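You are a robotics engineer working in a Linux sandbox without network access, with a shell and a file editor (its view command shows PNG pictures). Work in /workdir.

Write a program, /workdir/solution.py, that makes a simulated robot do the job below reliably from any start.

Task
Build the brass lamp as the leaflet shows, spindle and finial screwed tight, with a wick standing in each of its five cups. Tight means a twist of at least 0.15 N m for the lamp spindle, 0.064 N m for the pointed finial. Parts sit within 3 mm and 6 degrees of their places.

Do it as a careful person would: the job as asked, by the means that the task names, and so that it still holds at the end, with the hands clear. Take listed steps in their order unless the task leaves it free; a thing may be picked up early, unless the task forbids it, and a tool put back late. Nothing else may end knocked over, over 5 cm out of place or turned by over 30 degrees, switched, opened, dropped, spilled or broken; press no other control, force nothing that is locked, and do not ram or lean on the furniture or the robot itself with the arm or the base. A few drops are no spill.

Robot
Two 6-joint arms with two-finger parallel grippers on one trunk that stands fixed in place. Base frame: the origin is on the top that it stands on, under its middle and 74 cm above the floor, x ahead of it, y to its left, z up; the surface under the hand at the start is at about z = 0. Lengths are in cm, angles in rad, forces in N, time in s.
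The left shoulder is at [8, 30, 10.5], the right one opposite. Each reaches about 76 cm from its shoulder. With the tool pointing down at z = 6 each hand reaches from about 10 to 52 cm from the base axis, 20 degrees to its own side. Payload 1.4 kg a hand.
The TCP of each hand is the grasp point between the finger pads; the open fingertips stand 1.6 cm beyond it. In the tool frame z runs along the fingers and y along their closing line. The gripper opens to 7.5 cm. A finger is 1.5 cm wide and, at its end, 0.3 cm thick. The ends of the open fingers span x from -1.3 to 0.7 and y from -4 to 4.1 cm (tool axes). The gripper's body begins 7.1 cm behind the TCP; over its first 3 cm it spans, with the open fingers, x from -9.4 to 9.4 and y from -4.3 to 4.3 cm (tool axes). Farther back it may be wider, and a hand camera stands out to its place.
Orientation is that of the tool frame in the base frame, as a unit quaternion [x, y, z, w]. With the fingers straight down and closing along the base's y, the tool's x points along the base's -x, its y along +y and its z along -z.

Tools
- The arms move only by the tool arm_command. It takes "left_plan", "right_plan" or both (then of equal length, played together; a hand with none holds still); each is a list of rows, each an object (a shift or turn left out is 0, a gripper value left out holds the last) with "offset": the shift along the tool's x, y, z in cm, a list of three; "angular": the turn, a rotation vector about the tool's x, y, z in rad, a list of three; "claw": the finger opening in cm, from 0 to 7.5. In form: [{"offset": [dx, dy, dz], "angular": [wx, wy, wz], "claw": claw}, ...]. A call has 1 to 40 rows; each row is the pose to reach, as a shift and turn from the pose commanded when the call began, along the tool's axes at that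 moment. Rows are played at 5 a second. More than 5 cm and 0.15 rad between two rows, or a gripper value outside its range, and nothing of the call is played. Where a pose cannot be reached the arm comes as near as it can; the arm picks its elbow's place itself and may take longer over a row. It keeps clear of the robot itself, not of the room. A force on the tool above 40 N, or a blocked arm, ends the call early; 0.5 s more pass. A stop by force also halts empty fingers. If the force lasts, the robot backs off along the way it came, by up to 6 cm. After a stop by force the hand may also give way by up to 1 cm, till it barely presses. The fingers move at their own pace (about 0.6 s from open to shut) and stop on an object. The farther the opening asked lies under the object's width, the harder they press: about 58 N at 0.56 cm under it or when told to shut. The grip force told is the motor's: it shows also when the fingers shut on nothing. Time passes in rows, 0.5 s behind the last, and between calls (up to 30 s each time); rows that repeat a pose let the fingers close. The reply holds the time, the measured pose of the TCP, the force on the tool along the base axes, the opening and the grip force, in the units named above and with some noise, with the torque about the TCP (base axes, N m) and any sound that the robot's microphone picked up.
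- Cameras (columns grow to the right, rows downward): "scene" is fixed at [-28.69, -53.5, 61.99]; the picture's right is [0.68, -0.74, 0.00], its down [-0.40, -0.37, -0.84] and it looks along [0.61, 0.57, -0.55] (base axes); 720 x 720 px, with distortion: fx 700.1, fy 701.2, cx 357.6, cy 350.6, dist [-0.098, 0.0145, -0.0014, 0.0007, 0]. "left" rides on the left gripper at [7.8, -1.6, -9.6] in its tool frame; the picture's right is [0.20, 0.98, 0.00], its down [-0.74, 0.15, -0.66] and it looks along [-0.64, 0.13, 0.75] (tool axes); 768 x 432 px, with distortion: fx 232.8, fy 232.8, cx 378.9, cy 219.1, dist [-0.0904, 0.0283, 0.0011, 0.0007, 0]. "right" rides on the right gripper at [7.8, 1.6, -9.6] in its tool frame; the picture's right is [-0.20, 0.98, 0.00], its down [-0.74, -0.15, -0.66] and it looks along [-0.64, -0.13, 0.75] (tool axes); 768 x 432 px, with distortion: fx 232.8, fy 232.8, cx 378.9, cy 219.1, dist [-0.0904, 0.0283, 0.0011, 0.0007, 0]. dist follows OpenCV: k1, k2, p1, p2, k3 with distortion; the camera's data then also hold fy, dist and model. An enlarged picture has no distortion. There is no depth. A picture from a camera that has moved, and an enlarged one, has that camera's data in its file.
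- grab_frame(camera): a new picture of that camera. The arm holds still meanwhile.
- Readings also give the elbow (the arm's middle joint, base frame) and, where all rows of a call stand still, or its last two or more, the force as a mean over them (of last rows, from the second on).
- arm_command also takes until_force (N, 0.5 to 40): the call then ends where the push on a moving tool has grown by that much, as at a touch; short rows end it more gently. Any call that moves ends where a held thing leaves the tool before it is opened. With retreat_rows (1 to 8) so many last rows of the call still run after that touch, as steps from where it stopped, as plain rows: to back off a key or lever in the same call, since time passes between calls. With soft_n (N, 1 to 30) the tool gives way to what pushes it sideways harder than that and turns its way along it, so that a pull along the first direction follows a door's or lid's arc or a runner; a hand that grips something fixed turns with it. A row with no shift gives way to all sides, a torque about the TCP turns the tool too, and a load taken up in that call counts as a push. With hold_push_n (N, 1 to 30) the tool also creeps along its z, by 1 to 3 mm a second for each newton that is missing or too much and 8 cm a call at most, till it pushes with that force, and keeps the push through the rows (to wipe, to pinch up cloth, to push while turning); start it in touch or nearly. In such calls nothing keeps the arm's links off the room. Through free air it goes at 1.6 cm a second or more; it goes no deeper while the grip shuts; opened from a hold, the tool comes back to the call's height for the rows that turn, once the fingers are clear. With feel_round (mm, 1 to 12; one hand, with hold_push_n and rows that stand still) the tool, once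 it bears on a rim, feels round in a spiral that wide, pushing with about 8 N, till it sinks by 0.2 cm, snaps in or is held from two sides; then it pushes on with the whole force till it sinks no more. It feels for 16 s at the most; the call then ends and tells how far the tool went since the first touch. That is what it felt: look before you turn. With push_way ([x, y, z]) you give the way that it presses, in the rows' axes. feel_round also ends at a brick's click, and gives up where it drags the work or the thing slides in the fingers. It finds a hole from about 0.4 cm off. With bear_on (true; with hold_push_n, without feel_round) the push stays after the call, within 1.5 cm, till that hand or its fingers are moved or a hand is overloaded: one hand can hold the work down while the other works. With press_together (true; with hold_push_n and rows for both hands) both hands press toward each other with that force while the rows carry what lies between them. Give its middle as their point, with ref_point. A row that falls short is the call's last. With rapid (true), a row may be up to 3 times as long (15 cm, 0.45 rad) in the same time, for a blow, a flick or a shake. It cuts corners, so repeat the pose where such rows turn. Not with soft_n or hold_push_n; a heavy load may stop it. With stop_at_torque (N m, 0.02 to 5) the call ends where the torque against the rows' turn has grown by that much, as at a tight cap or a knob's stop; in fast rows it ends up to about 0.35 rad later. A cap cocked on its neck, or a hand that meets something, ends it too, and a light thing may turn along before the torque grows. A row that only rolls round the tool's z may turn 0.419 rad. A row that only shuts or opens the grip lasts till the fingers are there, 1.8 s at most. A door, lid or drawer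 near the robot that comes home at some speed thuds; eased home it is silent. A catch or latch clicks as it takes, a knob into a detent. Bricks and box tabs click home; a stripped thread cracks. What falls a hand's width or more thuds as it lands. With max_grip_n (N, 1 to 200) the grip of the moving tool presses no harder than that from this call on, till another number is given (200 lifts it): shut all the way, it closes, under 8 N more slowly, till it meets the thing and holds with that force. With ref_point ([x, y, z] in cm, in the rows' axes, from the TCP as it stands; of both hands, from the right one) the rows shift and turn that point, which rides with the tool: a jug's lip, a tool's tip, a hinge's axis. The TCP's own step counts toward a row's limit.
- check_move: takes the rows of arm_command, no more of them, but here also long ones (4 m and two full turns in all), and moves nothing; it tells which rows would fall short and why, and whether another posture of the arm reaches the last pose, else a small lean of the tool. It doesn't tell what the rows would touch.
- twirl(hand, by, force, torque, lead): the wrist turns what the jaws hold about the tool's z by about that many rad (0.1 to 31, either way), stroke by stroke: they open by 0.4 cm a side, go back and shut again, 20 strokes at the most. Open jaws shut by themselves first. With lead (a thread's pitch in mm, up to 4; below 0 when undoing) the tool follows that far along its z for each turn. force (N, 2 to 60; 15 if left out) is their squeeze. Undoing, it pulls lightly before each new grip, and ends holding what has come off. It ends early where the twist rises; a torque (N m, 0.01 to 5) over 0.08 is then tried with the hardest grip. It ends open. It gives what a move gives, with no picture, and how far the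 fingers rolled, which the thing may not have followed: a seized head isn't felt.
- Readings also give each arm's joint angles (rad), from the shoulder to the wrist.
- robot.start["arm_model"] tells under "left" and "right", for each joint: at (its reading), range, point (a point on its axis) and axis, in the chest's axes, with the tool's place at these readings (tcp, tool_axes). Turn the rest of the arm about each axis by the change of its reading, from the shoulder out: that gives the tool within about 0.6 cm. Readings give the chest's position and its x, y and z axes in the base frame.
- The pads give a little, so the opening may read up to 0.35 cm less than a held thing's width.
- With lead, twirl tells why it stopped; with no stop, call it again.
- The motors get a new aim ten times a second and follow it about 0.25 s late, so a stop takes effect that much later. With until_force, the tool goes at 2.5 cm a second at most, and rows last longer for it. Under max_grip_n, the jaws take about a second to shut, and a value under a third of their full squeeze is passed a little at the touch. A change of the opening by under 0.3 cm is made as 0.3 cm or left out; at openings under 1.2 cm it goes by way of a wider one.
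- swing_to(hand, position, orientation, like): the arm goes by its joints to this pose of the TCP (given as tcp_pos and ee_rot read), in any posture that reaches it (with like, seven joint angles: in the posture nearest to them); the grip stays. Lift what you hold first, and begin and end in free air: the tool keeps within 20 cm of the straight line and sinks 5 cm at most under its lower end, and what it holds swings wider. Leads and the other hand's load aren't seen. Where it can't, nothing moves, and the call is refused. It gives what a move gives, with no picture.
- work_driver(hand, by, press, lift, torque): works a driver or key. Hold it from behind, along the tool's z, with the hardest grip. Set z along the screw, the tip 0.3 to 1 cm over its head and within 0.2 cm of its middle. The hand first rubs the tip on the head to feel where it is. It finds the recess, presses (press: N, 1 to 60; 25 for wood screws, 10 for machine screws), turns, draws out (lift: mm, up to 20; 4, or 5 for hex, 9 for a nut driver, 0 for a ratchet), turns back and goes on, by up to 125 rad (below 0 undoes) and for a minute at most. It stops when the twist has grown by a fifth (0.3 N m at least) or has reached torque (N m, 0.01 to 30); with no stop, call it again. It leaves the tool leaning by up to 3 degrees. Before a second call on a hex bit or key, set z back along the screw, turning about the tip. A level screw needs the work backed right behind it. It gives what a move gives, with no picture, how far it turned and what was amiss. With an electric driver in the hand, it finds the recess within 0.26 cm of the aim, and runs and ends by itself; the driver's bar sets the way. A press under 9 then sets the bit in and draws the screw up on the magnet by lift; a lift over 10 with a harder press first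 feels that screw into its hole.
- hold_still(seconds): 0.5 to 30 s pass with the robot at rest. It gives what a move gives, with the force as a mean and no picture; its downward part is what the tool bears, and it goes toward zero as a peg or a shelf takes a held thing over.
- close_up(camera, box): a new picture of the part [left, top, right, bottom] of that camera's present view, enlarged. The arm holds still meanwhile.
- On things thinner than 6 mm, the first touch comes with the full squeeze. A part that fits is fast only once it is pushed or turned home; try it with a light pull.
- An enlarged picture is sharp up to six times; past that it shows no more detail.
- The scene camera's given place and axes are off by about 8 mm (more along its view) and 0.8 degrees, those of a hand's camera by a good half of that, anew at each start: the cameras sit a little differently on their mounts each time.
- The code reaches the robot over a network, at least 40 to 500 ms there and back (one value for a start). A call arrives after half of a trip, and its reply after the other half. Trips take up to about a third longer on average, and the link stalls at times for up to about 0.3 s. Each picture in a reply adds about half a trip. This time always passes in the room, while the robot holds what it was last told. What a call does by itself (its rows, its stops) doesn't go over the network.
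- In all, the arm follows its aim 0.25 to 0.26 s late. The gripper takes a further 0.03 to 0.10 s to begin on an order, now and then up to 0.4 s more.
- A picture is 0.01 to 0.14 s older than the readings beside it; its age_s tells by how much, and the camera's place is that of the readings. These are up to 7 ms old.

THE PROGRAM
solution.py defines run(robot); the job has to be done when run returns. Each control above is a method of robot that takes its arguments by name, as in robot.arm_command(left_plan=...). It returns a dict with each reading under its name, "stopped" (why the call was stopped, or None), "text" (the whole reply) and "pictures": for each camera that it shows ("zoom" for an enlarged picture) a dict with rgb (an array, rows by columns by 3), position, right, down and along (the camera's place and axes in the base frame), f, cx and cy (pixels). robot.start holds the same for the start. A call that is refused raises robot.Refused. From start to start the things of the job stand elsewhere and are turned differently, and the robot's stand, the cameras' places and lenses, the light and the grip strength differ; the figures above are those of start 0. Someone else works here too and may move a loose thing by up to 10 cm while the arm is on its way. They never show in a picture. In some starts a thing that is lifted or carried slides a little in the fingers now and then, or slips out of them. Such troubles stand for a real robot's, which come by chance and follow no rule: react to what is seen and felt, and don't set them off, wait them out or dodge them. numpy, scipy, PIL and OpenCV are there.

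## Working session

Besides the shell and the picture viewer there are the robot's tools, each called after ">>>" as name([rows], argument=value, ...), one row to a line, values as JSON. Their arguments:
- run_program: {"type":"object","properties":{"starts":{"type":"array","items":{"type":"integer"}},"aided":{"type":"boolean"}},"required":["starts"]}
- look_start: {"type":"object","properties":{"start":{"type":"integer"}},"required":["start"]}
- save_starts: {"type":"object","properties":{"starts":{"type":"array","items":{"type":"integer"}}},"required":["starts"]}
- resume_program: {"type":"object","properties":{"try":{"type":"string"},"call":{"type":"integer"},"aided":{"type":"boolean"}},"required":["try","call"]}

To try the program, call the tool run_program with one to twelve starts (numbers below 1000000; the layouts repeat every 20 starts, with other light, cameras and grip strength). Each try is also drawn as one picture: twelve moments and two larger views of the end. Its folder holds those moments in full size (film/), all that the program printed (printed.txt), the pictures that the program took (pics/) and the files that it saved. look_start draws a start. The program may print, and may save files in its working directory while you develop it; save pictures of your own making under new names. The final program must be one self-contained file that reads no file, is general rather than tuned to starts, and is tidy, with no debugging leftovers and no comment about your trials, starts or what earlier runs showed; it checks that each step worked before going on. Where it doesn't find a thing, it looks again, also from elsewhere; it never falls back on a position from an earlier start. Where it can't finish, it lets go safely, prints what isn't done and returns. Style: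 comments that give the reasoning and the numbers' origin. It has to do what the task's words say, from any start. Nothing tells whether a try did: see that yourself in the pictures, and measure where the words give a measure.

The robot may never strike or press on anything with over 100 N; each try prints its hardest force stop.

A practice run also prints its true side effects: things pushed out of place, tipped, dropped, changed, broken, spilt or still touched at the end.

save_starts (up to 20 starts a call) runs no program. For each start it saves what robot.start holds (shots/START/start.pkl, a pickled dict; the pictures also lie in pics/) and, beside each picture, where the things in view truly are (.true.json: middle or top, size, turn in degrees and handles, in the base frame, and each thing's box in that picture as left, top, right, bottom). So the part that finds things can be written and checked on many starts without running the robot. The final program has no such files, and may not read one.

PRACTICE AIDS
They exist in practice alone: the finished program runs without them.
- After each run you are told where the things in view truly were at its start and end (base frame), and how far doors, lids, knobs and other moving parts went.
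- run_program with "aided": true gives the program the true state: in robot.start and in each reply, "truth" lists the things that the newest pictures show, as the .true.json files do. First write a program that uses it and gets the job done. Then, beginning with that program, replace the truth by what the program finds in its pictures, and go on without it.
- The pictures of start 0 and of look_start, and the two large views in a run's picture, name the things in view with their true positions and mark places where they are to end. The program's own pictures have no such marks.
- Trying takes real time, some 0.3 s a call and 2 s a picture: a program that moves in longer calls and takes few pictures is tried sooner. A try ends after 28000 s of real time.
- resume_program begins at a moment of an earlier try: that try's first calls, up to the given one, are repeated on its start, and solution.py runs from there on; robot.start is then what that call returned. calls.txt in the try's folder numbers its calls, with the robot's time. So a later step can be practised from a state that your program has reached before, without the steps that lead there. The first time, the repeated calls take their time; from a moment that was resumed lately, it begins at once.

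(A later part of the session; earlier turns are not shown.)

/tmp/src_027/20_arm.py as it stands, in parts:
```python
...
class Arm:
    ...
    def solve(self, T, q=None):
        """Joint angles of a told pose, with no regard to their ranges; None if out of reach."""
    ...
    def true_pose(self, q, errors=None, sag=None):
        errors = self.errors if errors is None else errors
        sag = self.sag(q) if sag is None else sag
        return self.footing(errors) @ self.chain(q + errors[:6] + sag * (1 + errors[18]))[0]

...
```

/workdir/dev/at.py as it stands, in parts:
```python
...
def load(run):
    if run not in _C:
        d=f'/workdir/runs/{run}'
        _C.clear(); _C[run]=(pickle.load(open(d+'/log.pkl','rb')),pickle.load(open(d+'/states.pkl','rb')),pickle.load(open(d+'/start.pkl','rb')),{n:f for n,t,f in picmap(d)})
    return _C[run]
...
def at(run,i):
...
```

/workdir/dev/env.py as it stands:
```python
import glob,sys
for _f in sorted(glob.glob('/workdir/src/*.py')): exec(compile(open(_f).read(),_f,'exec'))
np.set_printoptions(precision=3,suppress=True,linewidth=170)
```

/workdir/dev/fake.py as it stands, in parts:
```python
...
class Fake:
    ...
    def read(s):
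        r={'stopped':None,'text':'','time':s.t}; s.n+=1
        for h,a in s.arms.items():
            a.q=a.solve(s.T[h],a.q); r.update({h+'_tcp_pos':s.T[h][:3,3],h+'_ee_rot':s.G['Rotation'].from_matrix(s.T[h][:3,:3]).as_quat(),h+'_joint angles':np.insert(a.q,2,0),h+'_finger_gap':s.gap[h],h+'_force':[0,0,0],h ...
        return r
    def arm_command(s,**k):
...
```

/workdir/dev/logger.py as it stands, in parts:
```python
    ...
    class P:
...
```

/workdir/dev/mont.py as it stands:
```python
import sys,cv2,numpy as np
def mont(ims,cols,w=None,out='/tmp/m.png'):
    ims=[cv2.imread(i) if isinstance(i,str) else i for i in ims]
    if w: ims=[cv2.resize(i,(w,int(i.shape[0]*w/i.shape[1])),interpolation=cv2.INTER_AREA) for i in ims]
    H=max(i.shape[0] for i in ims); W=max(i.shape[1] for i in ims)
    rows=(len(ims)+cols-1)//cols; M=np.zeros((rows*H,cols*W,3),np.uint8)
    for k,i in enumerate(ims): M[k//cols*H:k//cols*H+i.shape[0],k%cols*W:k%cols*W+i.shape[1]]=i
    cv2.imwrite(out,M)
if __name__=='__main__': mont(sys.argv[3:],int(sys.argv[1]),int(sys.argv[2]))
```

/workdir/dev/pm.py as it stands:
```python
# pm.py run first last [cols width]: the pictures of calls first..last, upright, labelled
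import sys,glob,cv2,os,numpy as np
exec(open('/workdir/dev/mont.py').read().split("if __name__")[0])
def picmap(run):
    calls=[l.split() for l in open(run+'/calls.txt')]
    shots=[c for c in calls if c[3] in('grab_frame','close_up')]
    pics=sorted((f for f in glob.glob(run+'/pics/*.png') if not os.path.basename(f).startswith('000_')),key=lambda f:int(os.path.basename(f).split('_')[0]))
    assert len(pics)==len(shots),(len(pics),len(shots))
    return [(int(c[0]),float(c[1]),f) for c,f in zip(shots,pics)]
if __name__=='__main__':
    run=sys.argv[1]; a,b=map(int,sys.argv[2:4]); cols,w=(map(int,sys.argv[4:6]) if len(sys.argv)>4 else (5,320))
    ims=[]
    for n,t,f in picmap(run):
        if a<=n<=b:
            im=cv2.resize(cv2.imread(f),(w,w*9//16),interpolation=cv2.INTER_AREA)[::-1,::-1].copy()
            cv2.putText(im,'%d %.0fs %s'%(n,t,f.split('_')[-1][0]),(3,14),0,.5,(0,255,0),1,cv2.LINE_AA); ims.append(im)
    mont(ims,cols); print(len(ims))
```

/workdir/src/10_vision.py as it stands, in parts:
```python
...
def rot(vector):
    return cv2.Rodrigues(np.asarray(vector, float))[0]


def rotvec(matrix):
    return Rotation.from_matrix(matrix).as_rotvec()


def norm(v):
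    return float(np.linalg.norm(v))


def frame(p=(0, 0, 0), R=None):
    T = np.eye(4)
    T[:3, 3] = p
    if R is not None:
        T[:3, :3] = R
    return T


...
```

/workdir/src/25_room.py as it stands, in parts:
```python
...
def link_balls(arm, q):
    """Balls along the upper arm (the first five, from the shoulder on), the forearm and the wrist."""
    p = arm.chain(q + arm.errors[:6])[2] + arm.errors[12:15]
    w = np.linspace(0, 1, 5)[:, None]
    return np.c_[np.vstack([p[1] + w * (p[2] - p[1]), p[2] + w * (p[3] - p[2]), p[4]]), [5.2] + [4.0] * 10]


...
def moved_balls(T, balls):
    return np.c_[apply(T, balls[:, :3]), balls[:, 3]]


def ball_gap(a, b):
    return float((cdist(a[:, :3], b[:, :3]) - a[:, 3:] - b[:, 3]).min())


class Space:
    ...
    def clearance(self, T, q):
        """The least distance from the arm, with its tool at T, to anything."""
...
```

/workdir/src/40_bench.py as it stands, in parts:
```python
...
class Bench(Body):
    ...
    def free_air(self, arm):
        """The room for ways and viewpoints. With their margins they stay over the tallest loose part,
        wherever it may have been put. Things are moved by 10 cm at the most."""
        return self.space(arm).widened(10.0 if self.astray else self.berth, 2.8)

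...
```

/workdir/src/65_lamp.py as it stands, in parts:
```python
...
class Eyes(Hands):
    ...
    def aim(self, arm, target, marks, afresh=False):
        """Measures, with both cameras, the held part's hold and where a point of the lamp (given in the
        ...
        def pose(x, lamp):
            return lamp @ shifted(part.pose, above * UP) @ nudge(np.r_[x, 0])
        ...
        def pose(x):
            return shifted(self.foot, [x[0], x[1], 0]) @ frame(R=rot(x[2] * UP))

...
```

```bash
cd /workdir; for r in 91 93; do echo == $r; grep "SABOT\|SEATED\|BACK\|Trouble\|STOP\|WAYS\|REARR\|DOWN\|FOUND\|HEARD\|BLOCK" runs/029_start$r/notes.txt | cut -c1-165 | awk '!/not found/ || n++<2' | head -60; done
```

```text
== 91
230 363s STOP arm_command stopped in row 8 (left hand): the force on the tool changed by as much as was asked; the c
697 1360s SABOTAGE rim (-0.5, 0)
713 1383s SEATED None [(17.4, 74)]
719 1399s SEATED None [(17.4, 74)]
725 1416s SEATED None [(17.4, 74)]
725 1416s Trouble the ghee wick is not where it should be
734 1444s BACK 1.54
741 1453s DOWN ghee wick [34.19 29.43  2.88] 30.00 1.30
761 1482s FOUND ghee wick [35.76 29.37  1.06] 92.56
824 1552s SEATED (array([-0.15,  0.14,  0.14]), 2.7) [(17.8, 0)]
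842 1580s SABOTAGE near 7.20
842 1580s WAYS 1
852 1601s Trouble dropped
870 1626s FOUND ghee wick [20.13  2.35  1.63] 2.35
903 1679s SEATED (array([-0.21, -0.02,  0.16]), 0.5) [(17.8, 0), (17.8, 0)]
923 1710s SABOTAGE rim (0.6, 0)
940 1734s SEATED None [(17.8, 0), (17.8, 0), (17.2, 85)]
946 1751s SEATED None [(17.8, 0), (17.8, 0), (17.2, 85)]
952 1766s SEATED None [(17.8, 0), (17.8, 0), (17.2, 85)]
952 1766s Trouble the ghee wick is not where it should be
961 1792s BACK 1.50
968 1801s DOWN ghee wick [ 33.74 -28.29   2.84] 34.00 0.72
988 1832s FOUND ghee wick [ 32.79 -28.13   1.24] 89.91
988 1832s REARRANGE ghee wick [20.13  2.35  1.63] 2.35 0.00 0.00 1.70
1009 1868s DOWN ghee wick [16.11 -5.36  2.42] 38.00 2.01
1029 1899s FOUND ghee wick [16.15 -5.4   1.64] 2.43
1064 1948s BLOCKED ghee wick
1081 1969s SEATED (array([-0.13, -0.01,  0.09]), 0.0) [(17.8, 0), (17.8, 0), (17.8, 0)]
1081 1969s REARRANGE ghee wick [35.76 29.37  1.06] 92.56 0.00 0.00 0.00
1101 1999s DOWN ghee wick [35.4  40.4   2.42] 46.00 30.70
1121 2026s FOUND ghee wick [35.6  40.56  1.94] 0.77
1141 2057s SABOTAGE near 6.80
1141 2057s WAYS 0
1159 2081s SEATED (array([-0.1 ,  0.05,  0.16]), 0.1) [(17.8, 0), (17.8, 0), (17.8, 0), (17.8, 0)]
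1159 2081s REARRANGE ghee wick [ 32.79 -28.13   1.24] 89.91 0.00 0.00 0.00
1179 2111s DOWN ghee wick [ 25.91 -36.1    2.03] -30.00 23.10
1199 2142s FOUND ghee wick [ 25.82 -36.02   1.63] 4.35
1218 2180s SABOTAGE rim (0.45, 0.45)
1239 2210s SEATED None [(17.8, 0), (17.8, 0), (17.8, 0), (17.8, 0), (17.2, 85)]
1245 2227s SEATED None [(17.8, 0), (17.8, 0), (17.8, 0), (17.8, 0), (17.2, 85)]
1251 2247s SEATED None [(17.8, 0), (17.8, 0), (17.8, 0), (17.8, 0), (17.2, 85)]
1251 2247s Trouble the ghee wick is not where it should be
1258 2261s Trouble the right arm fell short
1264 2269s SEATED None [(17.8, 0), (17.8, 0), (17.8, 0), (17.8, 0), (17.2, 84)]
1270 2287s SEATED None [(17.8, 0), (17.8, 0), (17.8, 0), (17.8, 0), (17.2, 84)]
1276 2306s SEATED None [(17.8, 0), (17.8, 0), (17.8, 0), (17.8, 0), (17.2, 84)]
1276 2306s Trouble the ghee wick is not where it should be
1328 2427s STOP arm_command stopped in row 13 (right hand): the force on the tool passed its limit at 49 N (the readin
1338 2438s FOUND ghee wick [ 12.96 -53.24   0.77] 89.65
1338 2438s REARRANGE ghee wick [ 12.96 -53.24   0.77] 89.65 0.00 0.00 0.00
1346 2465s Trouble the ghee wick is not where it should be
1722 3172s Trouble the ghee wick is not found
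1872 3482s Trouble the ghee wick is not found
== 93
275 476s BLOCKED fluted ball
290 502s BLOCKED fluted ball
452 765s STOP arm_command stopped in row 4 (right hand): the held thing left the tool; the commanded pose is now the
452 765s Trouble stopped in row 4 (right hand): the held thing left the tool; the commanded pose is now the measured one
470 792s FOUND lamp spindle [ 41.06 -17.58   2.05] 80.93
470 792s REARRANGE lamp spindle [ 41.06 -17.58   2.05] 80.93 0.00 0.00 0.00
490 841s DOWN lamp spindle [ 31.56 -27.43   2.86] 10.00 89.67
510 874s FOUND lamp spindle [ 32.79 -26.59   1.49] 101.68
510 874s REARRANGE lamp spindle [ 32.79 -26.59   1.49] 101.68 0.00 0.00 0.00
530 902s DOWN lamp spindle [ 30.19 -26.59   2.72] 10.00 89.54
550 936s FOUND lamp spindle [ 31.16 -26.35   1.63] 89.55
550 936s REARRANGE lamp spindle [ 31.16 -26.35   1.63] 89.55 0.00 0.00 0.00
570 983s DOWN lamp spindle [14.35  0.07  2.46] 46.00 22.06
590 1016s FOUND lamp spindle [14.15  0.23  2.07] 0.39
947 1943s SABOTAGE rim (-0.5, 0)
964 1969s SEATED None [(17.2, 85)]
970 1978s SEATED None [(17.2, 85)]
976 1996s SEATED None [(17.2, 85)]
976 1996s Trouble the ghee wick is not where it should be
985 2026s BACK 1.50
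990 2034s STOP arm_command stopped in row 5 (left hand): the held thing left the tool; the commanded pose is now the 
990 2034s Trouble stopped in row 5 (left hand): the held thing left the tool; the commanded pose is now the measured one
1423 2834s SEATED (array([-0.04,  0.14,  0.14]), 1.3) [(16.7, 89), (17.8, 0)]
1442 2868s SABOTAGE near 7.20
1442 2868s WAYS 0
1461 2898s SEATED (array([-0.12,  0.  ,  0.15]), 0.6) [(16.7, 89), (17.8, 0), (17.8, 0)]
1480 2932s SABOTAGE rim (0.6, 0)
1497 2959s SEATED None [(16.7, 89), (17.8, 0), (17.8, 0), (17.5, 68)]
1503 2979s SEATED None [(16.7, 89), (17.8, 0), (17.8, 0), (17.5, 70)]
1509 2998s SEATED None [(16.7, 89), (17.8, 0), (17.8, 0), (17.5, 70)]
1509 2998s Trouble the ghee wick is not where it should be
1518 3030s BACK 0.00
1519 3031s Trouble the robot refuses arm_command: row 1 steps farther than a row can; nothing moved
1762 3449s Trouble the ghee wick does not lie in the fingers as it should
1769 3462s DOWN ghee wick [ 31.96 -30.51   2.53] 22.00 0.84
1789 3495s FOUND ghee wick [ 30.92 -30.38   1.18] 90.25
2418 4647s REARRANGE ghee wick [ 30.92 -30.38   1.18] 90.25 0.00 0.00 0.00
2438 4682s DOWN ghee wick [ 23.33 -41.31   2.16] -30.00 25.98
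2458 4717s FOUND ghee wick [ 23.41 -41.26   1.58] 0.74
2458 4717s FOUND ghee wick [ 25.25 -43.2    0.77] 90.32
2608 4966s SEATED (array([-0.01, -0.03,  0.09]), 5.8) [(16.7, 89), (17.8, 0), (17.8, 0), (17.8, 0)]
2608 4966s REARRANGE ghee wick [ 25.23 -43.15   0.92] 91.23 0.00 0.00 0.00
2628 5000s DOWN ghee wick [ 31.17 -16.94   2.38] 46.00 17.96
2632 5011s Trouble the ghee wick is not found
2632 5011s Trouble the ghee wick is not found
```

```bash
cd /workdir && sed -n 150,400p src/50_survey.py
```

```text
        all views. The things of a group move as one. The known sizes and the level table fix the
        scale and the horizon; the fingers' outlines tell the camera's mount from the wrist's errors."""
        arms = [arm for arm in (self.left, self.right) if any(view.arm is arm for view in views)]
        size = len(Arm.SPREAD)
        self.refresh(views)
        sags = [view.arm.sag(view.q) for view in views]
        pairs = [(v, g, t) for v, view in enumerate(views) for g, group in enumerate(groups) for t in group
                 if norm(t.place - view.pose[:3, 3]) < 0.25 * view.f[0] * min(t.shape.bound, 1.2) ** 0.5
                 and len(outline(t.shape, inverse(view.pose) @ t.pose, view, 40)[0])]
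        gripping = [view for view in views if own_fingers and view.gap > 2.4]
        sights = [(views[v], t.shape) for v, _, t in pairs]
        sights += [(bare(view), Shape(fingers(view.gap)[:3] + fingers(view.gap)[5:8], DARK)) for view in gripping]

        def moves(x):
            return [shifted(turned(np.eye(4), m[2] * UP, group[0].place), [m[0], m[1], 0])
                    for m, group in zip(x[size * len(arms):].reshape(-1, 3), groups)]

        def poses(x):
            errors = {arm: x[k * size:(k + 1) * size] for k, arm in enumerate(arms)}
            mounts = {arm: arm.mount(errors[arm]) for arm in arms}
            cameras = [inverse(view.arm.true_pose(view.q, errors[view.arm], sag) @ mounts[view.arm])
                       for view, sag in zip(views, sags)]
            moved = moves(x)
            return [cameras[v] @ moved[g] @ t.pose for v, g, t in pairs] + [inverse(mounts[view.arm]) for view in gripping]
        rest = np.zeros(3 * len(groups))
        spread = np.r_[np.tile(Arm.SPREAD, len(arms)), np.tile([3.0, 3.0, 0.2], len(groups))]
        fit = Fit(sights, poses, np.zeros(len(spread)), spread, reaches,
                  x=np.r_[np.ravel([arm.errors for arm in arms]), rest], count=100)
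        for k, arm in enumerate(arms):
            arm.errors = fit.x[k * size:(k + 1) * size]
        for group, move in zip(groups, moves(fit.x)):
            for thing in group:
                thing.pose = move @ thing.pose
        self.refresh(views)
        return fit

    def find_tray(self, views):
        pose, agreement = best_match(from_above(views, TRAY_RIM, redness), tray_pattern, np.radians(np.arange(-90, 90, 4)))
        if agreement < 0.25:
            raise Trouble("no tray is seen under the %s hand" % views[0].arm.side)
        tray = Thing(TRAY, pose)
        self.calibrate([trays_only(view) for view in views], [[tray]], (50, 35, 25, 15, 10, 6), own_fingers=False)
        self.refresh(views)
        self.trays.append(tray)

    def find_foot(self, views):
        chart = from_above(views, 0.6, brassiness)
        for tray in self.trays:
            chart[off_tray(tray, TABLE) < 0] = 0
        chart[np.abs(TABLE[..., 1]) > 45] = 0  # both arms must reach it
        pose, agreement = best_match(chart, foot_pattern, [0.0])
        if agreement < 0.4:
            raise Trouble("the lamp's foot is not seen")
        self.foot = pose if self.foot is None else frame(pose[:3, 3], self.foot[:3, :3])  # the cups keep their order

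    def find_leaflet(self, views):
        chart = from_above(views, 0.0, paleness)
        chart[TABLE[..., 0] < min(tray.place[0] for tray in self.trays)] = 0
        self.leaflet, agreement = best_match(chart, leaflet_pattern, np.radians(np.arange(-24, 25, 1.5)))
        if agreement < 0.4:
            raise Trouble("the leaflet is not seen")

    def fit_part(self, views, kind, place, starts, give=0.0):
        """The best pose for a part that rests near a place, turned about as one of starts says, and the
        share of its outlines that the views bear out. give: 1 if it may lean on something."""
        middle = place + kind.centre
        views = [v.trusting() for v in sorted(in_sight(middle, views), key=lambda v: norm(v.pose[:3, 3] - middle) / v.f[0])[:5]]
        cameras, best = [inverse(v.pose) for v in views], (0.0, None)
        scale = max([v.f[0] / norm(v.pose[:3, 3] - middle) for v in views] + [0]) / 10  # pixels for each mm
        reaches = [max(int(mm * scale), 3) for mm in (8, 6, 4, 3, 2, 2)]
        spread = np.array([1, 1, 0.15 * give, 0.1 * give, 0.1 * give, 0.25]) + 1e-4
        for axes in starts if views else []:
            def pose(x):
                return kind.resting(place + x[:3], rot(x[3:]) @ axes)

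            def poses(x):
                T = pose(x)
                return [C @ T for C in cameras]
            fit = Fit([(v, kind) for v in views], poses, np.zeros(6), spread, reaches, count=60)
            if fit.share > best[0] + 0.02:
                best = fit.share, pose(fit.x)
            if best[0] > 0.85:
                break
        return best

    def find_parts(self, views, kinds, fallen=False):
        """Things of the given kinds, each at the patch that fits it best: upright on the trays or,
        if they may have fallen, anywhere and any way up."""
        known = self.loose + self.lamp()[:1]
        free = np.min([off_tray(tray, TABLE) for tray in self.trays], 0) < (np.inf if fallen else 0)
        free &= (TABLE - self.leaflet[:2, 3]) @ self.leaflet[:2, 0] < -0.5
        free &= np.abs(TABLE[..., 1]) < 54  # the table ends at 57
        # The plates that the robot stands on are as pale as cotton.
        for base in (self.left.base, self.right.base, np.zeros(3)) if fallen else ():
            free &= np.linalg.norm(TABLE - base[:2], axis=2) > 11.5
        for thing in known:
            free &= np.linalg.norm(TABLE - thing.middle[:2], axis=2) > 0.9 * min(thing.shape.radius, FOOT.radius)
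        materials = (brassiness, 1.0, BRASS), (paleness, 0.9 if fallen else 1.3, COTTON)  # with the height of their middles
        spots = [(xy, radius, tint) for measure, z, tint in materials
                 for xy, radius in blobs(from_above(views, z, measure, 0.35) * free)]
        scores, things = np.zeros((len(kinds), len(spots))), {}
        for kind, (k, (xy, radius, tint)) in itertools.product(dict.fromkeys(kinds), enumerate(spots)):
            if np.allclose(kind.tint, tint) and -1.0 < min(kind.radius, 4.8) - radius < (2.2 if fallen else 1.7):
                support, pose = self.fit_part(views, kind, self.floor_at(xy), ways_up(kind, fallen), float(fallen))
                things[kind, k] = Thing(kind, pose)
                # With its turn left free a part fits more by chance, most of all in a far look.
                if support > (0.6 if fallen else 0.45) and apart(things[kind, k], known):
                    bonus = 0.3 * (fallen and seen_well(things[kind, k], views))
                    scores[[other is kind for other in kinds], k] = support + bonus
        self.note("spots", [(xy.round(1).tolist(), round(r, 1)) for xy, r, _ in spots], scores.max(1, initial=0))
        found = []
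        # A small part's outline finds edges within a big part, so the big ones have the first claim.
        for i, k in sorted(zip(*linear_sum_assignment(-scores)), key=lambda pair: (-kinds[pair[0]].radius, -scores[pair])):
            if scores[i, k] and apart(things[kinds[i], k], found):
                found.append(things[kinds[i], k])
        return found

    def adjust(self, views, reaches):
        lamp = self.lamp()
        fit = self.calibrate(views, [lamp] + [[t] for t in self.trays + self.loose], reaches)
        self.foot = lamp[0].pose
        self.refresh(views)
        return fit

    def first_looks(self, arm, looks=FIRST_LOOKS):
        views = []
        for ahead, out, z, heading, tilt in looks:
            q = arm.joints_for(frame(arm.base + [ahead, out * arm.sign, z], tool_axes(heading * arm.sign, tilt)))
            if arm.spare(q) > 0 and self.follow(arm, [arm.meant, q]):
                views.append(self.look(arm))
        return views

    def varied_looks(self, arm, targets, earlier):
        """For each target a whole and an enlarged picture, from the pose that is most unlike all earlier ones."""
        views = []
        for points in targets:
            def wish(T):
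                others = [v.tool for v in earlier + views] or [arm.home]
                return min(norm(T[:3, 3] - U[:3, 3]) / 15 + norm(T[:3, :3] - U[:3, :3]) for U in others)
            if self.attempt(self.go_to_first, arm, self.viewpoints(arm, points, (8, 26), (10, 26), wish, tilts=(0.1, 0.85))):
                views += [self.look(arm), self.look(arm, points, 2.0)]
        return views

    def find_furnishings(self):
        """Finds the trays, the foot and the leaflet, with more looks from elsewhere if need be. Gives each hand's views."""
        first = [[], []]
        for again in range(3):
            for own, arm in zip(first, (self.left, self.right)):
                own += self.first_looks(arm, FIRST_LOOKS + again * self.chance.uniform(0, 1, (6, 5)) * [1, 1, 1.5, 0.15, 0.03])
            self.trays = []
            if all(self.attempt(self.find_tray, own) for own in first) \
                    and all(self.attempt(find, first[0] + first[1]) for find in (self.find_foot, self.find_leaflet)):
                return first
        raise Trouble("the trays, the lamp's foot and the leaflet are not all seen")

    def take_stock(self):
        self.loose = []
        arms, first = (self.left, self.right), self.find_furnishings()
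        self.astray = False
        views = first[0] + first[1]
        self.adjust(views, (14, 10, 6, 4, 3))
        self.find_leaflet(views)
        self.loose = self.find_parts(views, ALL_PARTS)
        self.adjust(views, (4, 3))
        self.park(self.right)
        for arm, tray, own in zip(arms, self.trays, first):
            self.jaws(arm, 3.5)
            lamp = box_points(self.foot[:3, 3], 4.5, 0, 5)
            quarters = [box_points(apply(tray.pose, [x, y, 0]), 4.0, 0.4, 2.5) for x in (-5, 5) for y in (-7, 7)]
            views += self.varied_looks(arm, quarters + [lamp] * 4, own)
            self.attempt(self.park, arm)
        self.adjust(views, (12, 10, 8, 8, 6, 5, 4, 4))
        self.loose = []
        self.refresh(views)
        for _ in range(2):  # each round sharpens the arms' errors for the next
            if self.missing():
                self.loose += self.find_parts(views, self.missing())
                self.adjust(views, (5, 4, 3))

    def survey(self):
        """Finds the things and the arms' errors. If the lamp is moved meanwhile, the pictures no longer
        agree and it begins anew. The bare foot is light, and there is no need to go close to it yet."""
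        self.berth = 5.0
        for _ in range(4):
            try:
                self.take_stock()
                self.attempt(self.search)
                self.berth = 0.0
                return
            except LampGone:
                self.stand_back()
        raise Trouble("the lamp does not stay in one place")

    def missing(self):
        kinds = list(ALL_PARTS)
        for thing in self.loose + self.built + [arm.held for arm in (self.left, self.right) if arm.held]:
            kinds.remove(thing.shape)
        return kinds

    def arms_for(self, point):
        """Both arms, the one whose base is nearer first."""
        return sorted((self.left, self.right), key=lambda arm: norm(arm.base[:2] - point[:2]))

    def look_round(self, centre):
        """Looks at the table round a point from three sides, forgets what is gone and notes what has come.
        Gives the places farther off where something missing seems to be."""
        views = []
        self.looks_left -= 1
        for arm in self.arms_for(centre):
            if len(views) < 4:
                self.jaws(arm, 3.5, 200)
                views += self.varied_looks(arm, [box_points(self.floor_at(centre[:2]), 5.5, 0, 2)] * 3, [])
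        self.refresh(views)
        for thing in list(self.loose):
            if norm(thing.place[:2] - centre[:2]) < 14 and len(in_sight(thing.middle, views)) >= 3:
                under = self.floor_at(apply(thing.pose, thing.shape.centre)[:2])
                support, pose = self.fit_part(views, thing.shape, under, [thing.pose[:3, :3]], float(lean(thing.pose) > 1))
                self.note("round", thing.shape.name, support)
                if support < 0.45:
                    self.loose.remove(thing)
                elif norm(pose[:2, 3] - thing.place[:2]) > 0.3:
                    thing.pose = pose
        self.refresh(views)
        found = self.find_parts(views, self.missing(), True) if views and self.missing() else []
        for t in found:
            self.note("FOUND" if seen_well(t, views) else "LEAD", t.shape.name, t.middle, lean(t.pose))
        self.shown(views, found)
        self.loose += [t for t in found if seen_well(t, views)]
        return [t.middle[:2] for t in found if t not in self.loose]

    def search(self, hint=None):
        """Looks for all that is missing, beginning at hint, or else with the trays."""
        spots = [apply(tray.pose, [x, y, 0])[:2] for x in (-6, 6) for y in (-8, 8) for tray in self.trays]
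        if hint is not None:
            rings = [hint[:2] + r * flat(a)[:2] for r, count in ((0, 1), (10, 5), (22, 9))
                     for a in np.arange(count) * 2 * np.pi / count]
            spots = [xy for xy in rings if xy[0] > 8 and (xy - self.leaflet[:2, 3]) @ self.leaflet[:2, 0] < 0] + spots
        followed = []
        for xy in spots:
            if not self.missing() or self.looks_left <= 0:
                break
            self.note("search", xy, [k.name for k in self.missing()])
            leads = [lead for lead in self.look_round(xy) if all(norm(lead - old) > 3 for old in followed)]
            for lead in leads:
                if self.missing():
                    followed.append(lead)
                    self.look_round(lead)
```

```bash
cd /workdir && cat > /tmp/a4.py <<'EOF'
exec(open('/workdir/dev/at.py').read())
def show(run,a,b):
    log,S,_,_=load(run)
    for i in range(a,b):
        n,k,r,p=log[i]; side='left' if 'left_plan' in k else 'right' if 'right_plan' in k else k.get('camera')
        rows=k.get(side+'_plan',[]) if side else []
        print(i+1,n,side,len(rows),r.get('right_tcp_pos' if side=='right' else 'left_tcp_pos'),np.round(r.get(side+'_joint angles',[]),2) if n=='arm_command' else '',r.get(side+'_force') if n=='arm_command' else '',(r['stopped'] or '')[:150], [l[:260] for l in r['text'].split('\n') if 'reach' in l or 'short' in l][:1])
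show('029_start91',1251,1260); print(); show('029_start91',1323,1330)
EOF
python3 /tmp/a4.py | cut -c1-520; grep -n "^12[5-9]\|^13[0-4]" runs/029_start91/notes.txt | grep -v "lamp ghee\|there\|round\|spots" | cut -c1-140 | head -30
```

```text
1252 arm_command right 2 [24.64, -3.57, 17.07] [ 0.82 -0.2   0.    1.92  0.83  1.15 -0.65] [-0.5, 0.4, 0.5]  []
1253 grab_frame right 0 None    []
1254 check_move right 7 None    ['every row is in reach']
1255 arm_command right 10 [24.26, 0.33, 21.81] [ 1.06  0.12  0.    1.34  1.23  1.63 -0.06] [1.2, -14.2, -0.5]  []
1256 arm_command right 10 [23.75, 1.56, 20.27] [ 1.07  0.09  0.    1.44  1.11  1.6  -0.01] [1.4, -19.0, -3.2]  []
1257 arm_command right 9 [23.63, 2.03, 19.42] [ 1.07  0.09  0.    1.49  1.06  1.58 -0.01] [2.4, -18.9, 2.5]  []
1258 arm_command right 4 [23.9, 2.37, 19.29] [ 1.07  0.12  0.    1.46  1.08  1.58 -0.02] [1.7, -21.8, 0.0]  ['right hand out of reach, approached as far as the arm can: row 1 (row 1: the arm would meet the other arm; short by 1.1 cm and 0.0 rad)']
1259 arm_command left 2 [17.16, 5.64, 22.13] [ 0.91 -0.66  0.    2.17  0.69  1.12 -0.28] [-2.0, 21.1, 0.9]  []
1260 arm_command left 10 [16.84, 7.92, 25.36] [ 0.71 -0.74  0.    2.13  0.78  0.83 -0.5 ] [-0.1, -1.2, -1.4]  []

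1324 close_up left 0 None    []
1325 arm_command right 2 [36.7, -4.57, 10.28] [0.58 0.29 0.   1.61 1.11 1.56 1.97] [-0.1, 0.1, -0.5]  []
1326 grab_frame left 0 None    []
1327 check_move right 13 None    ['every row is in reach']
1328 arm_command right 16 [32.15, -33.88, 2.83] [-0.21  0.01  0.    2.19  0.98  1.71  1.96] [-2.3, 0.8, 19.8] stopped in row 13 (right hand): the force on the tool passed its limit at 49 N (the readings are from after the stop); the commanded pose is now the m []
1329 grab_frame left 0 None    []
1330 check_move right 9 None    ['every row is in reach']
22:128 176s SURVEYED 14
23:128 176s watch
566:1251 2247s tipped 7.98 (np.float64(22.999999999999996), 86.16915728341245)
567:1251 2247s SEATED None [(17.8, 0), (17.8, 0), (17.8, 0), (17.8, 0), (17.2, 85)]
568:1251 2247s seated ghee wick None
569:1251 2247s Trouble the ghee wick is not where it should be
571:1258 2261s Trouble the right arm fell short
573:1264 2269s SEATED None [(17.8, 0), (17.8, 0), (17.8, 0), (17.8, 0), (17.2, 84)]
574:1264 2269s seated ghee wick None
577:1270 2287s SEATED None [(17.8, 0), (17.8, 0), (17.8, 0), (17.8, 0), (17.2, 84)]
578:1270 2287s seated ghee wick None
581:1276 2306s SEATED None [(17.8, 0), (17.8, 0), (17.8, 0), (17.8, 0), (17.2, 84)]
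582:1276 2306s seated ghee wick None
583:1276 2306s Trouble the ghee wick is not where it should be
584:1276 2306s search [23.69  2.32] ['ghee wick']
589:1292 2339s LEAD ghee wick [ 45.75 -17.23   0.9 ] 87.63
594:1308 2380s search [33.69  2.32] ['ghee wick']
599:1324 2409s LEAD ghee wick [ 17.54 -52.13   0.89] 87.73
601:1328 2427s STOP arm_command stopped in row 13 (right hand): the force on the tool passed its limit at 49 N (the readin
605:1338 2438s FOUND ghee wick [ 12.96 -53.24   0.77] 89.65
606:1338 2438s REARRANGE ghee wick [ 12.96 -53.24   0.77] 89.65 0.00 0.00 0.00
609:1344 2465s grasp ghee wick [ 30.73 -30.  ]
610:1345 2465s near ghee wick 52 0.36
611:1346 2465s place ghee wick [ 0.02 -0.4   0.01  0.02] [0.22] [136]
612:1346 2465s Trouble the ghee wick is not where it should be
613:1346 2465s search [ 11.68 -54.  ] ['ghee wick']
```

```bash
cd /workdir && python3 dev/pm.py runs/029_start91 1318 1336 4 384
```

```text
10
```

View /tmp/m.png

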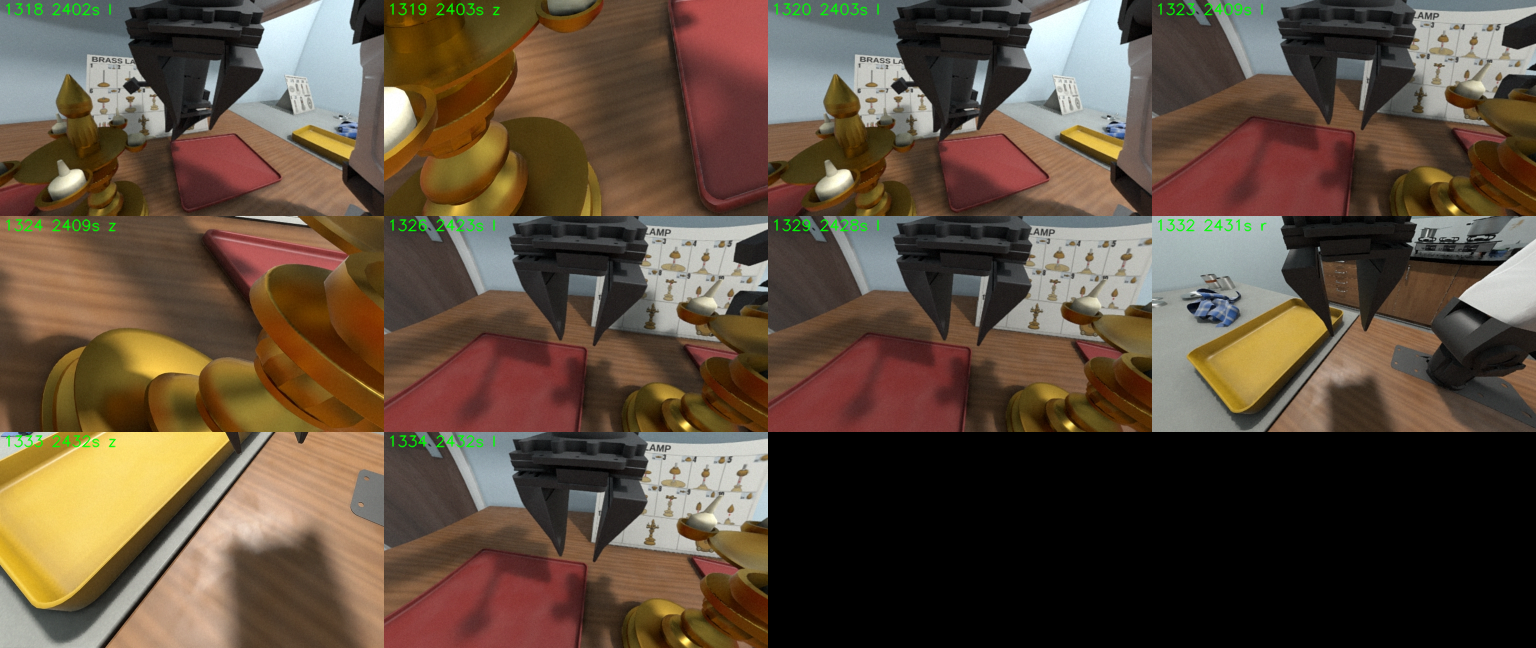

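```bash
cd /workdir && cat > /tmp/a5.py <<'EOF'
exec(open('/workdir/dev/at.py').read())
run='029_start91'; log,S,_,_=load(run)
for i in(1254,1327):
    j=at(run,i); arm=j.right; sp=j.free_air(arm); print('call',i+1,'start clr %.2f'%sp.clearance(arm.goal,arm.meant),'left tcp',j.left.pose[:3,3])
    q=arm.q
    for row in log[i][1]['right_plan']:
        T=arm.aim@frame(row['offset'],rot(row['angular'])); q=arm.solve(T,q); P=arm.true_pose(q,sag=0.0)
        balls=np.vstack([moved_balls(P,sp.hand),link_balls(arm,q)[5:]])
        print('  ',P[:3,3],'clr %.2f other %.2f low %.2f own %.2f'%(sp.clearance(P,q),ball_gap(balls,sp.other),(balls[:,2]-balls[:,3]).min(),ball_gap(moved_balls(P,sp.hand),link_balls(arm,q)[:5])))
print(log[1327][2]['text'][:600]); print(log[1327][2]['time'],log[1326][2].get('time'))
EOF
python3 /tmp/a5.py | cut -c1-700
```

```text
call 1255 start clr 4.83 left tcp [15.279  4.138 23.095]
   [23.362 -4.474 16.858] clr 4.51 other 8.68 low 15.36 own 12.75
   [23.569 -3.599 17.704] clr 3.55 other 7.09 low 16.16 own 13.26
   [23.779 -2.197 18.939] clr 2.25 other 4.63 low 17.36 own 13.61
   [23.86  -0.699 20.122] clr 0.30 other 2.30 low 18.53 own 13.81
   [23.806  0.876 21.237] clr -1.78 other 0.22 low 19.66 own 14.30
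   [23.696  1.957 21.938] clr -2.73 other -0.73 low 20.37 own 14.31
   [23.618  2.504 22.274] clr -2.84 other -0.84 low 20.71 own 14.38
   [23.618  2.504 22.274] clr -2.84 other -0.84 low 20.71 own 14.38
   [23.618  2.504 22.274] clr -2.84 other -0.84 low 20.71 own 14.38
   [23.628  2.648 22.345] clr -2.94 other -0.94 low 20.78 own 14.48
call 1328 start clr 6.12 left tcp [30.007 20.173 13.022]
   [ 34.314 -13.891  10.731] clr 6.31 other 16.07 low 9.11 own 16.92
   [ 34.825 -16.361  10.572] clr 6.14 other 18.34 low 8.94 own 16.61
   [ 35.23  -20.133  10.341] clr 5.89 other 21.93 low 8.69 own 16.16
   [ 35.182 -23.927  10.12 ] clr 5.66 other 25.64 low 8.46 own 15.72
   [ 34.671 -27.688   9.909] clr 5.45 other 29.40 low 8.25 own 15.28
   [ 33.692 -31.355   9.709] clr 5.25 other 33.15 low 8.05 own 14.86
   [ 32.247 -34.866   9.521] clr 5.07 other 36.85 low 7.87 own 14.43
   [ 30.326 -38.15    9.346] clr 4.91 other 40.45 low 7.71 own 13.77
   [ 27.968 -41.134   9.186] clr 4.77 other 43.94 low 7.57 own 13.06
   [ 25.245 -43.73    9.042] clr 4.66 other 47.23 low 7.46 own 11.94
   [ 22.241 -45.869   8.917] clr 4.57 other 47.62 low 7.37 own 10.76
   [ 20.117 -47.026   8.843] clr 4.53 other 47.41 low 7.33 own 9.98
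   [ 19.028 -47.521   8.809] clr 4.51 other 47.28 low 7.31 own 9.60
   [ 19.028 -47.521   8.809] clr 4.51 other 47.28 low 7.31 own 9.60
   [ 19.028 -47.521   8.809] clr 4.51 other 47.28 low 7.31 own 9.60
   [ 19.03  -47.349   8.78 ] clr 4.49 other 47.29 low 7.29 own 9.55
time: 2427.0
left_tcp_pos: [31.56, 19.8, 13.31]
left_ee_rot: [0.082, 0.986, -0.009, 0.143]
left_force: [0.8, 0.3, -0.2]
left_wrist_torque: [-0.01, -0.01, 0.0]
left_finger_gap: 3.49
left_grasp_force: 0.0
left_joint angles: [0.387, -0.084, 0.0, 1.862, 1.082, 1.639, 0.211]
left_elbow: [5.81, 30.1, 36.8]
right_tcp_pos: [32.15, -33.88, 2.83]
right_ee_rot: [0.881, 0.468, -0.059, 0.042]
right_force: [-2.3, 0.8, 19.8]
right_wrist_torque: [-0.25, -0.18, -0.04]
right_finger_gap: 3.46
right_grasp_force: 0.0
right_joint angles: [-0.211, 0.012, 0.0, 2.19, 0.977, 1.712, 1.957]
right_elbow: [8.29, -30.5, 36.
2427.0 None
```

```bash
cd /workdir && grep -l swing_to dev/*.py runs/*/calls.txt 2>/dev/null | head -5; cat > /tmp/a6.py <<'EOF'
exec(open('/workdir/dev/env.py').read())
import pickle,glob,os
def devs(run):
    log=pickle.load(open(run+'/log.pkl','rb')); S=pickle.load(open(run+'/states.pkl','rb')); out=[]
    for i,(n,k,r,p) in enumerate(log[:-1]):
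        if n!='arm_command' or i+1 not in S: continue
        side='left' if 'left_plan' in k else 'right'
        if 'offset' not in k[side+'_plan'][0]: continue
        told=frame(r[side+'_tcp_pos'],Rotation.from_quat(r[side+'_ee_rot']).as_matrix()); aim=S[i+1]['arms'][side]['aim']
        out.append((i+1,side,norm(told[:3,3]-aim[:3,3]),norm(rotvec(told[:3,:3].T@aim[:3,:3])),'out of reach' in r['text'],r['stopped'],norm(r[side+'_force']),[l for l in r['text'].split('\n') if 'out of reach' in l][:1]))
    return out
o=devs('/workdir/runs/029_start91')
print([(a,s[0],round(d,1),round(t,2)) for a,s,d,t,*_ in o if 1250<a<1345 and s=='right'])
o=devs('/workdir/runs/029_start93')
print([(a,s[0],round(d,1),round(t,2),round(f)) for a,s,d,t,_,_,f,_ in o if 1508<a<1530 or 975<a<992])
for run in sorted(glob.glob('/workdir/runs/02[2389]*')):
    if not os.path.exists(run+'/states.pkl'): continue
    o=devs(run); d=np.array([x[2:4] for x in o]); f=np.array([x[6] for x in o])
    print(run[-11:],'dev',np.percentile(d[:,0],[50,99,100]).round(1),np.percentile(d[:,1],[50,100]).round(2),'F %.0f@%d'%(f.max(),o[f.argmax()][0]),[(x[0],x[7][0][-75:]) for x in o if x[4]][:3])
EOF
python3 /tmp/a6.py | cut -c1-420
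```

```text
dev/lib0.py
runs/004_start3/calls.txt
runs/005_start3/calls.txt
runs/006_start3/calls.txt
[(1255, 'r', 3.9, 0.16), (1256, 'r', 5.0, 0.2), (1257, 'r', 4.6, 0.19), (1258, 'r', 0.0, 0.0), (1262, 'r', 4.8, 0.2), (1268, 'r', 4.8, 0.21), (1296, 'r', 8.5, 0.21), (1301, 'r', 8.7, 0.2), (1306, 'r', 7.3, 0.2), (1328, 'r', 0.0, 0.0), (1331, 'r', 0.4, 0.04), (1336, 'r', 0.4, 0.04), (1342, 'r', 0.6, 0.03)]
[(980, 'l', 2.8, 0.12, 14), (981, 'l', 4.3, 0.2, 24), (982, 'l', 4.0, 0.19, 23), (983, 'l', 4.3, 0.18, 20), (984, 'l', 4.7, 0.2, 21), (986, 'l', 5.2, 0.21, 19), (987, 'l', 0.9, 0.04, 1), (990, 'l', 0.0, 0.0, 2), (1513, 'r', 1.7, 0.1, 12), (1514, 'r', 2.8, 0.17, 18), (1515, 'r', 3.3, 0.2, 21), (1516, 'r', 4.0, 0.22, 24), (1517, 'r', 4.3, 0.23, 24), (1521, 'l', 0.1, 0.0, 2), (1523, 'r', 0.5, 0.02, 2), (1527, 'l', 0.1, 
022_start30 dev [0.2 1.2 1.3] [0.01 0.05] F 11@735 []
022_start38 dev [0.2 0.9 1. ] [0.01 0.04] F 8@585 []
022_start40 dev [0.2 0.8 0.9] [0.01 0.04] F 8@458 []
022_start41 dev [0.2 0.8 0.9] [0.02 0.04] F 6@382 []
022_start42 dev [0.2 0.9 1.1] [0.01 0.04] F 9@625 []
022_start43 dev [0.2 0.8 0.9] [0.01 0.04] F 9@811 []
022_start44 dev [0.2 0.9 1. ] [0.02 0.04] F 6@597 []
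022_start45 dev [0.2 0.8 1. ] [0.02 0.04] F 9@579 []
023_start63 dev [0.2 0.8 0.9] [0.02 0.04] F 9@583 []
023_start66 dev [0.2 0.8 1. ] [0.02 0.04] F 17@250 []
023_start67 dev [0.2 1.  1.1] [0.02 0.05] F 11@620 []
023_start69 dev [0.2 0.8 0.9] [0.01 0.04] F 8@500 []
023_start71 dev [0.2 0.8 0.9] [0.01 0.04] F 10@601 []
023_start73 dev [0.2 0.8 1. ] [0.01 0.04] F 7@575 []
023_start75 dev [0.2 0.9 1. ] [0.02 0.04] F 9@588 []
023_start79 dev [0.2 0.7 0.8] [0.02 0.04] F 9@428 []
028_start89 dev [0.2 0.8 1. ] [0.02 0.04] F 6@573 []
028_start90 dev [0.3 1.1 1.3] [0.01 0.05] F 11@701 []
029_start91 dev [0.3 3.3 8.7] [0.02 0.21] F 22@1258 [(1258, 'ow 1 (row 1: the arm would meet the other arm; short by 1.1 cm and 0.0 rad)')]
029_start92 dev [0.2 1.7 4.6] [0.01 0.19] F 20@807 []
029_start93 dev [0.2 3.  5.2] [0.01 0.23] F 24@1516 []
```

```bash
cd /workdir && cat > solution.py <<'EOF'
import numpy as np
def run(robot):
    def show(tag,r): print(tag,r['left_tcp_pos'],r['left_ee_rot'],r['stopped'],[l[:200] for l in r['text'].split('\n') if 'reach' in l or 'commanded' in l])
    def go(v,n): return robot.arm_command(left_plan=[{'offset':(np.array(v)*(k+1)/n).tolist()} for k in range(n)]+[{'offset':list(v)}]*2)
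    show('start',robot.start|{'stopped':None})
    show('up 30 asked',go([0,0,-30.],15))
    show('still',robot.arm_command(left_plan=[{}]*3))
    show('down 10',go([0,0,10.],6))
    r=robot.hold_still(seconds=0.5)
    try:
        r=robot.swing_to(hand='left',position=r['left_tcp_pos'],orientation=r['left_ee_rot'],like=r['left_joint angles']); show('swing',r); print(r['time'])
    except robot.Refused as e: print('refused',e)
    show('still',robot.arm_command(left_plan=[{}]*3))
EOF
```

```text
(no output)
```

>>> run_program(starts=[0], aided=true)

```text
start 0: the program ran to its end; ended at 8 s after 6 calls; force stops 0; side effects: none; picture: runs/030_start0/film.png
truly, at the start (base frame, cm): lamp foot middle [27.5, 1.4, 9.2], turned 82.0 degrees; drip dish middle [36.7, 34.6, 1.2], turned -95.0 degrees; bell piece middle [25.4, 21.2, 1.5], turned -95.0 degrees; vase piece middle [37.3, 19.6, 2.0], turned -95.0 degrees; fluted ball middle [26.1, 37.2, 1.4], turned -95.0 degrees; wide ring middle [25.9, 29.2, 1.0], turned -95.0 degrees; lotus piece middle [33.3, 25.3, 1.5], turned -95.0 degrees; five-cup oil dish middle [34.9, -27.2, 1.1], turned -85.0 degrees; ghee wick middle [22.9, -12.3, 1.9], turned 95.0 degrees; ghee wick middle [23.4, -17.3, 1.9], turned 95.0 degrees; ghee wick middle [24.2, -27.2, 1.9], turned 95.0 degrees; ghee wick middle [24.6, -32.2, 1.9], turned 95.0 degrees; lamp spindle middle [36.7, -12.7, 2.6], turned 95.0 degrees; pointed finial middle [30.2, -13.2, 2.4], turned 95.0 degrees; red tray middle [32.1, 28.6, 0.6], turned -95.0 degrees; red tray middle [30.9, -21.7, 0.6], turned -85.0 degrees
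truly, at the end (base frame, cm): lamp foot middle [27.5, 1.4, 9.2], turned 82.0 degrees; drip dish middle [36.7, 34.6, 1.2], turned -95.0 degrees; bell piece middle [25.4, 21.2, 1.5], turned -95.0 degrees; vase piece middle [37.3, 19.6, 2.0], turned -95.0 degrees; fluted ball middle [26.1, 37.2, 1.4], turned -95.0 degrees; wide ring middle [25.9, 29.2, 1.0], turned -95.0 degrees; lotus piece middle [33.3, 25.3, 1.5], turned -95.0 degrees; five-cup oil dish middle [34.9, -27.2, 1.1], turned -85.0 degrees; ghee wick middle [22.9, -12.3, 1.9], turned 95.0 degrees; ghee wick middle [23.4, -17.3, 1.9], turned 95.0 degrees; ghee wick middle [24.2, -27.2, 1.9], turned 95.0 degrees; ghee wick middle [24.6, -32.2, 1.9], turned 95.0 degrees; lamp spindle middle [36.7, -12.7, 2.6], turned 95.0 degrees; pointed finial middle [30.2, -13.2, 2.4], turned 95.0 degrees; red tray middle [32.1, 28.6, 0.6], turned -95.0 degrees; red tray middle [30.9, -21.7, 0.6], turned -85.0 degrees
start [39.97, 29.67, 11.72] [-0.004, 1.0, -0.004, 0.004] None []
up 30 asked [39.91, 29.64, 15.55] [-0.004, 1.0, -0.004, 0.006] None ['left hand out of reach, approached as far as the arm can: row 3 (row 3: joint 4 at its end (1 is at the shoulder); short by 2.0 cm and 0.0 rad)']
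still [39.91, 29.63, 15.56] [-0.004, 1.0, -0.004, 0.006] None []
down 10 [39.75, 29.53, 5.92] [-0.003, 1.0, -0.004, 0.005] None []
swing [39.71, 29.55, 5.9] [-0.004, 1.0, -0.004, 0.005] None []
6.9
still [39.71, 29.55, 5.9] [-0.004, 1.0, -0.004, 0.005] None []
```

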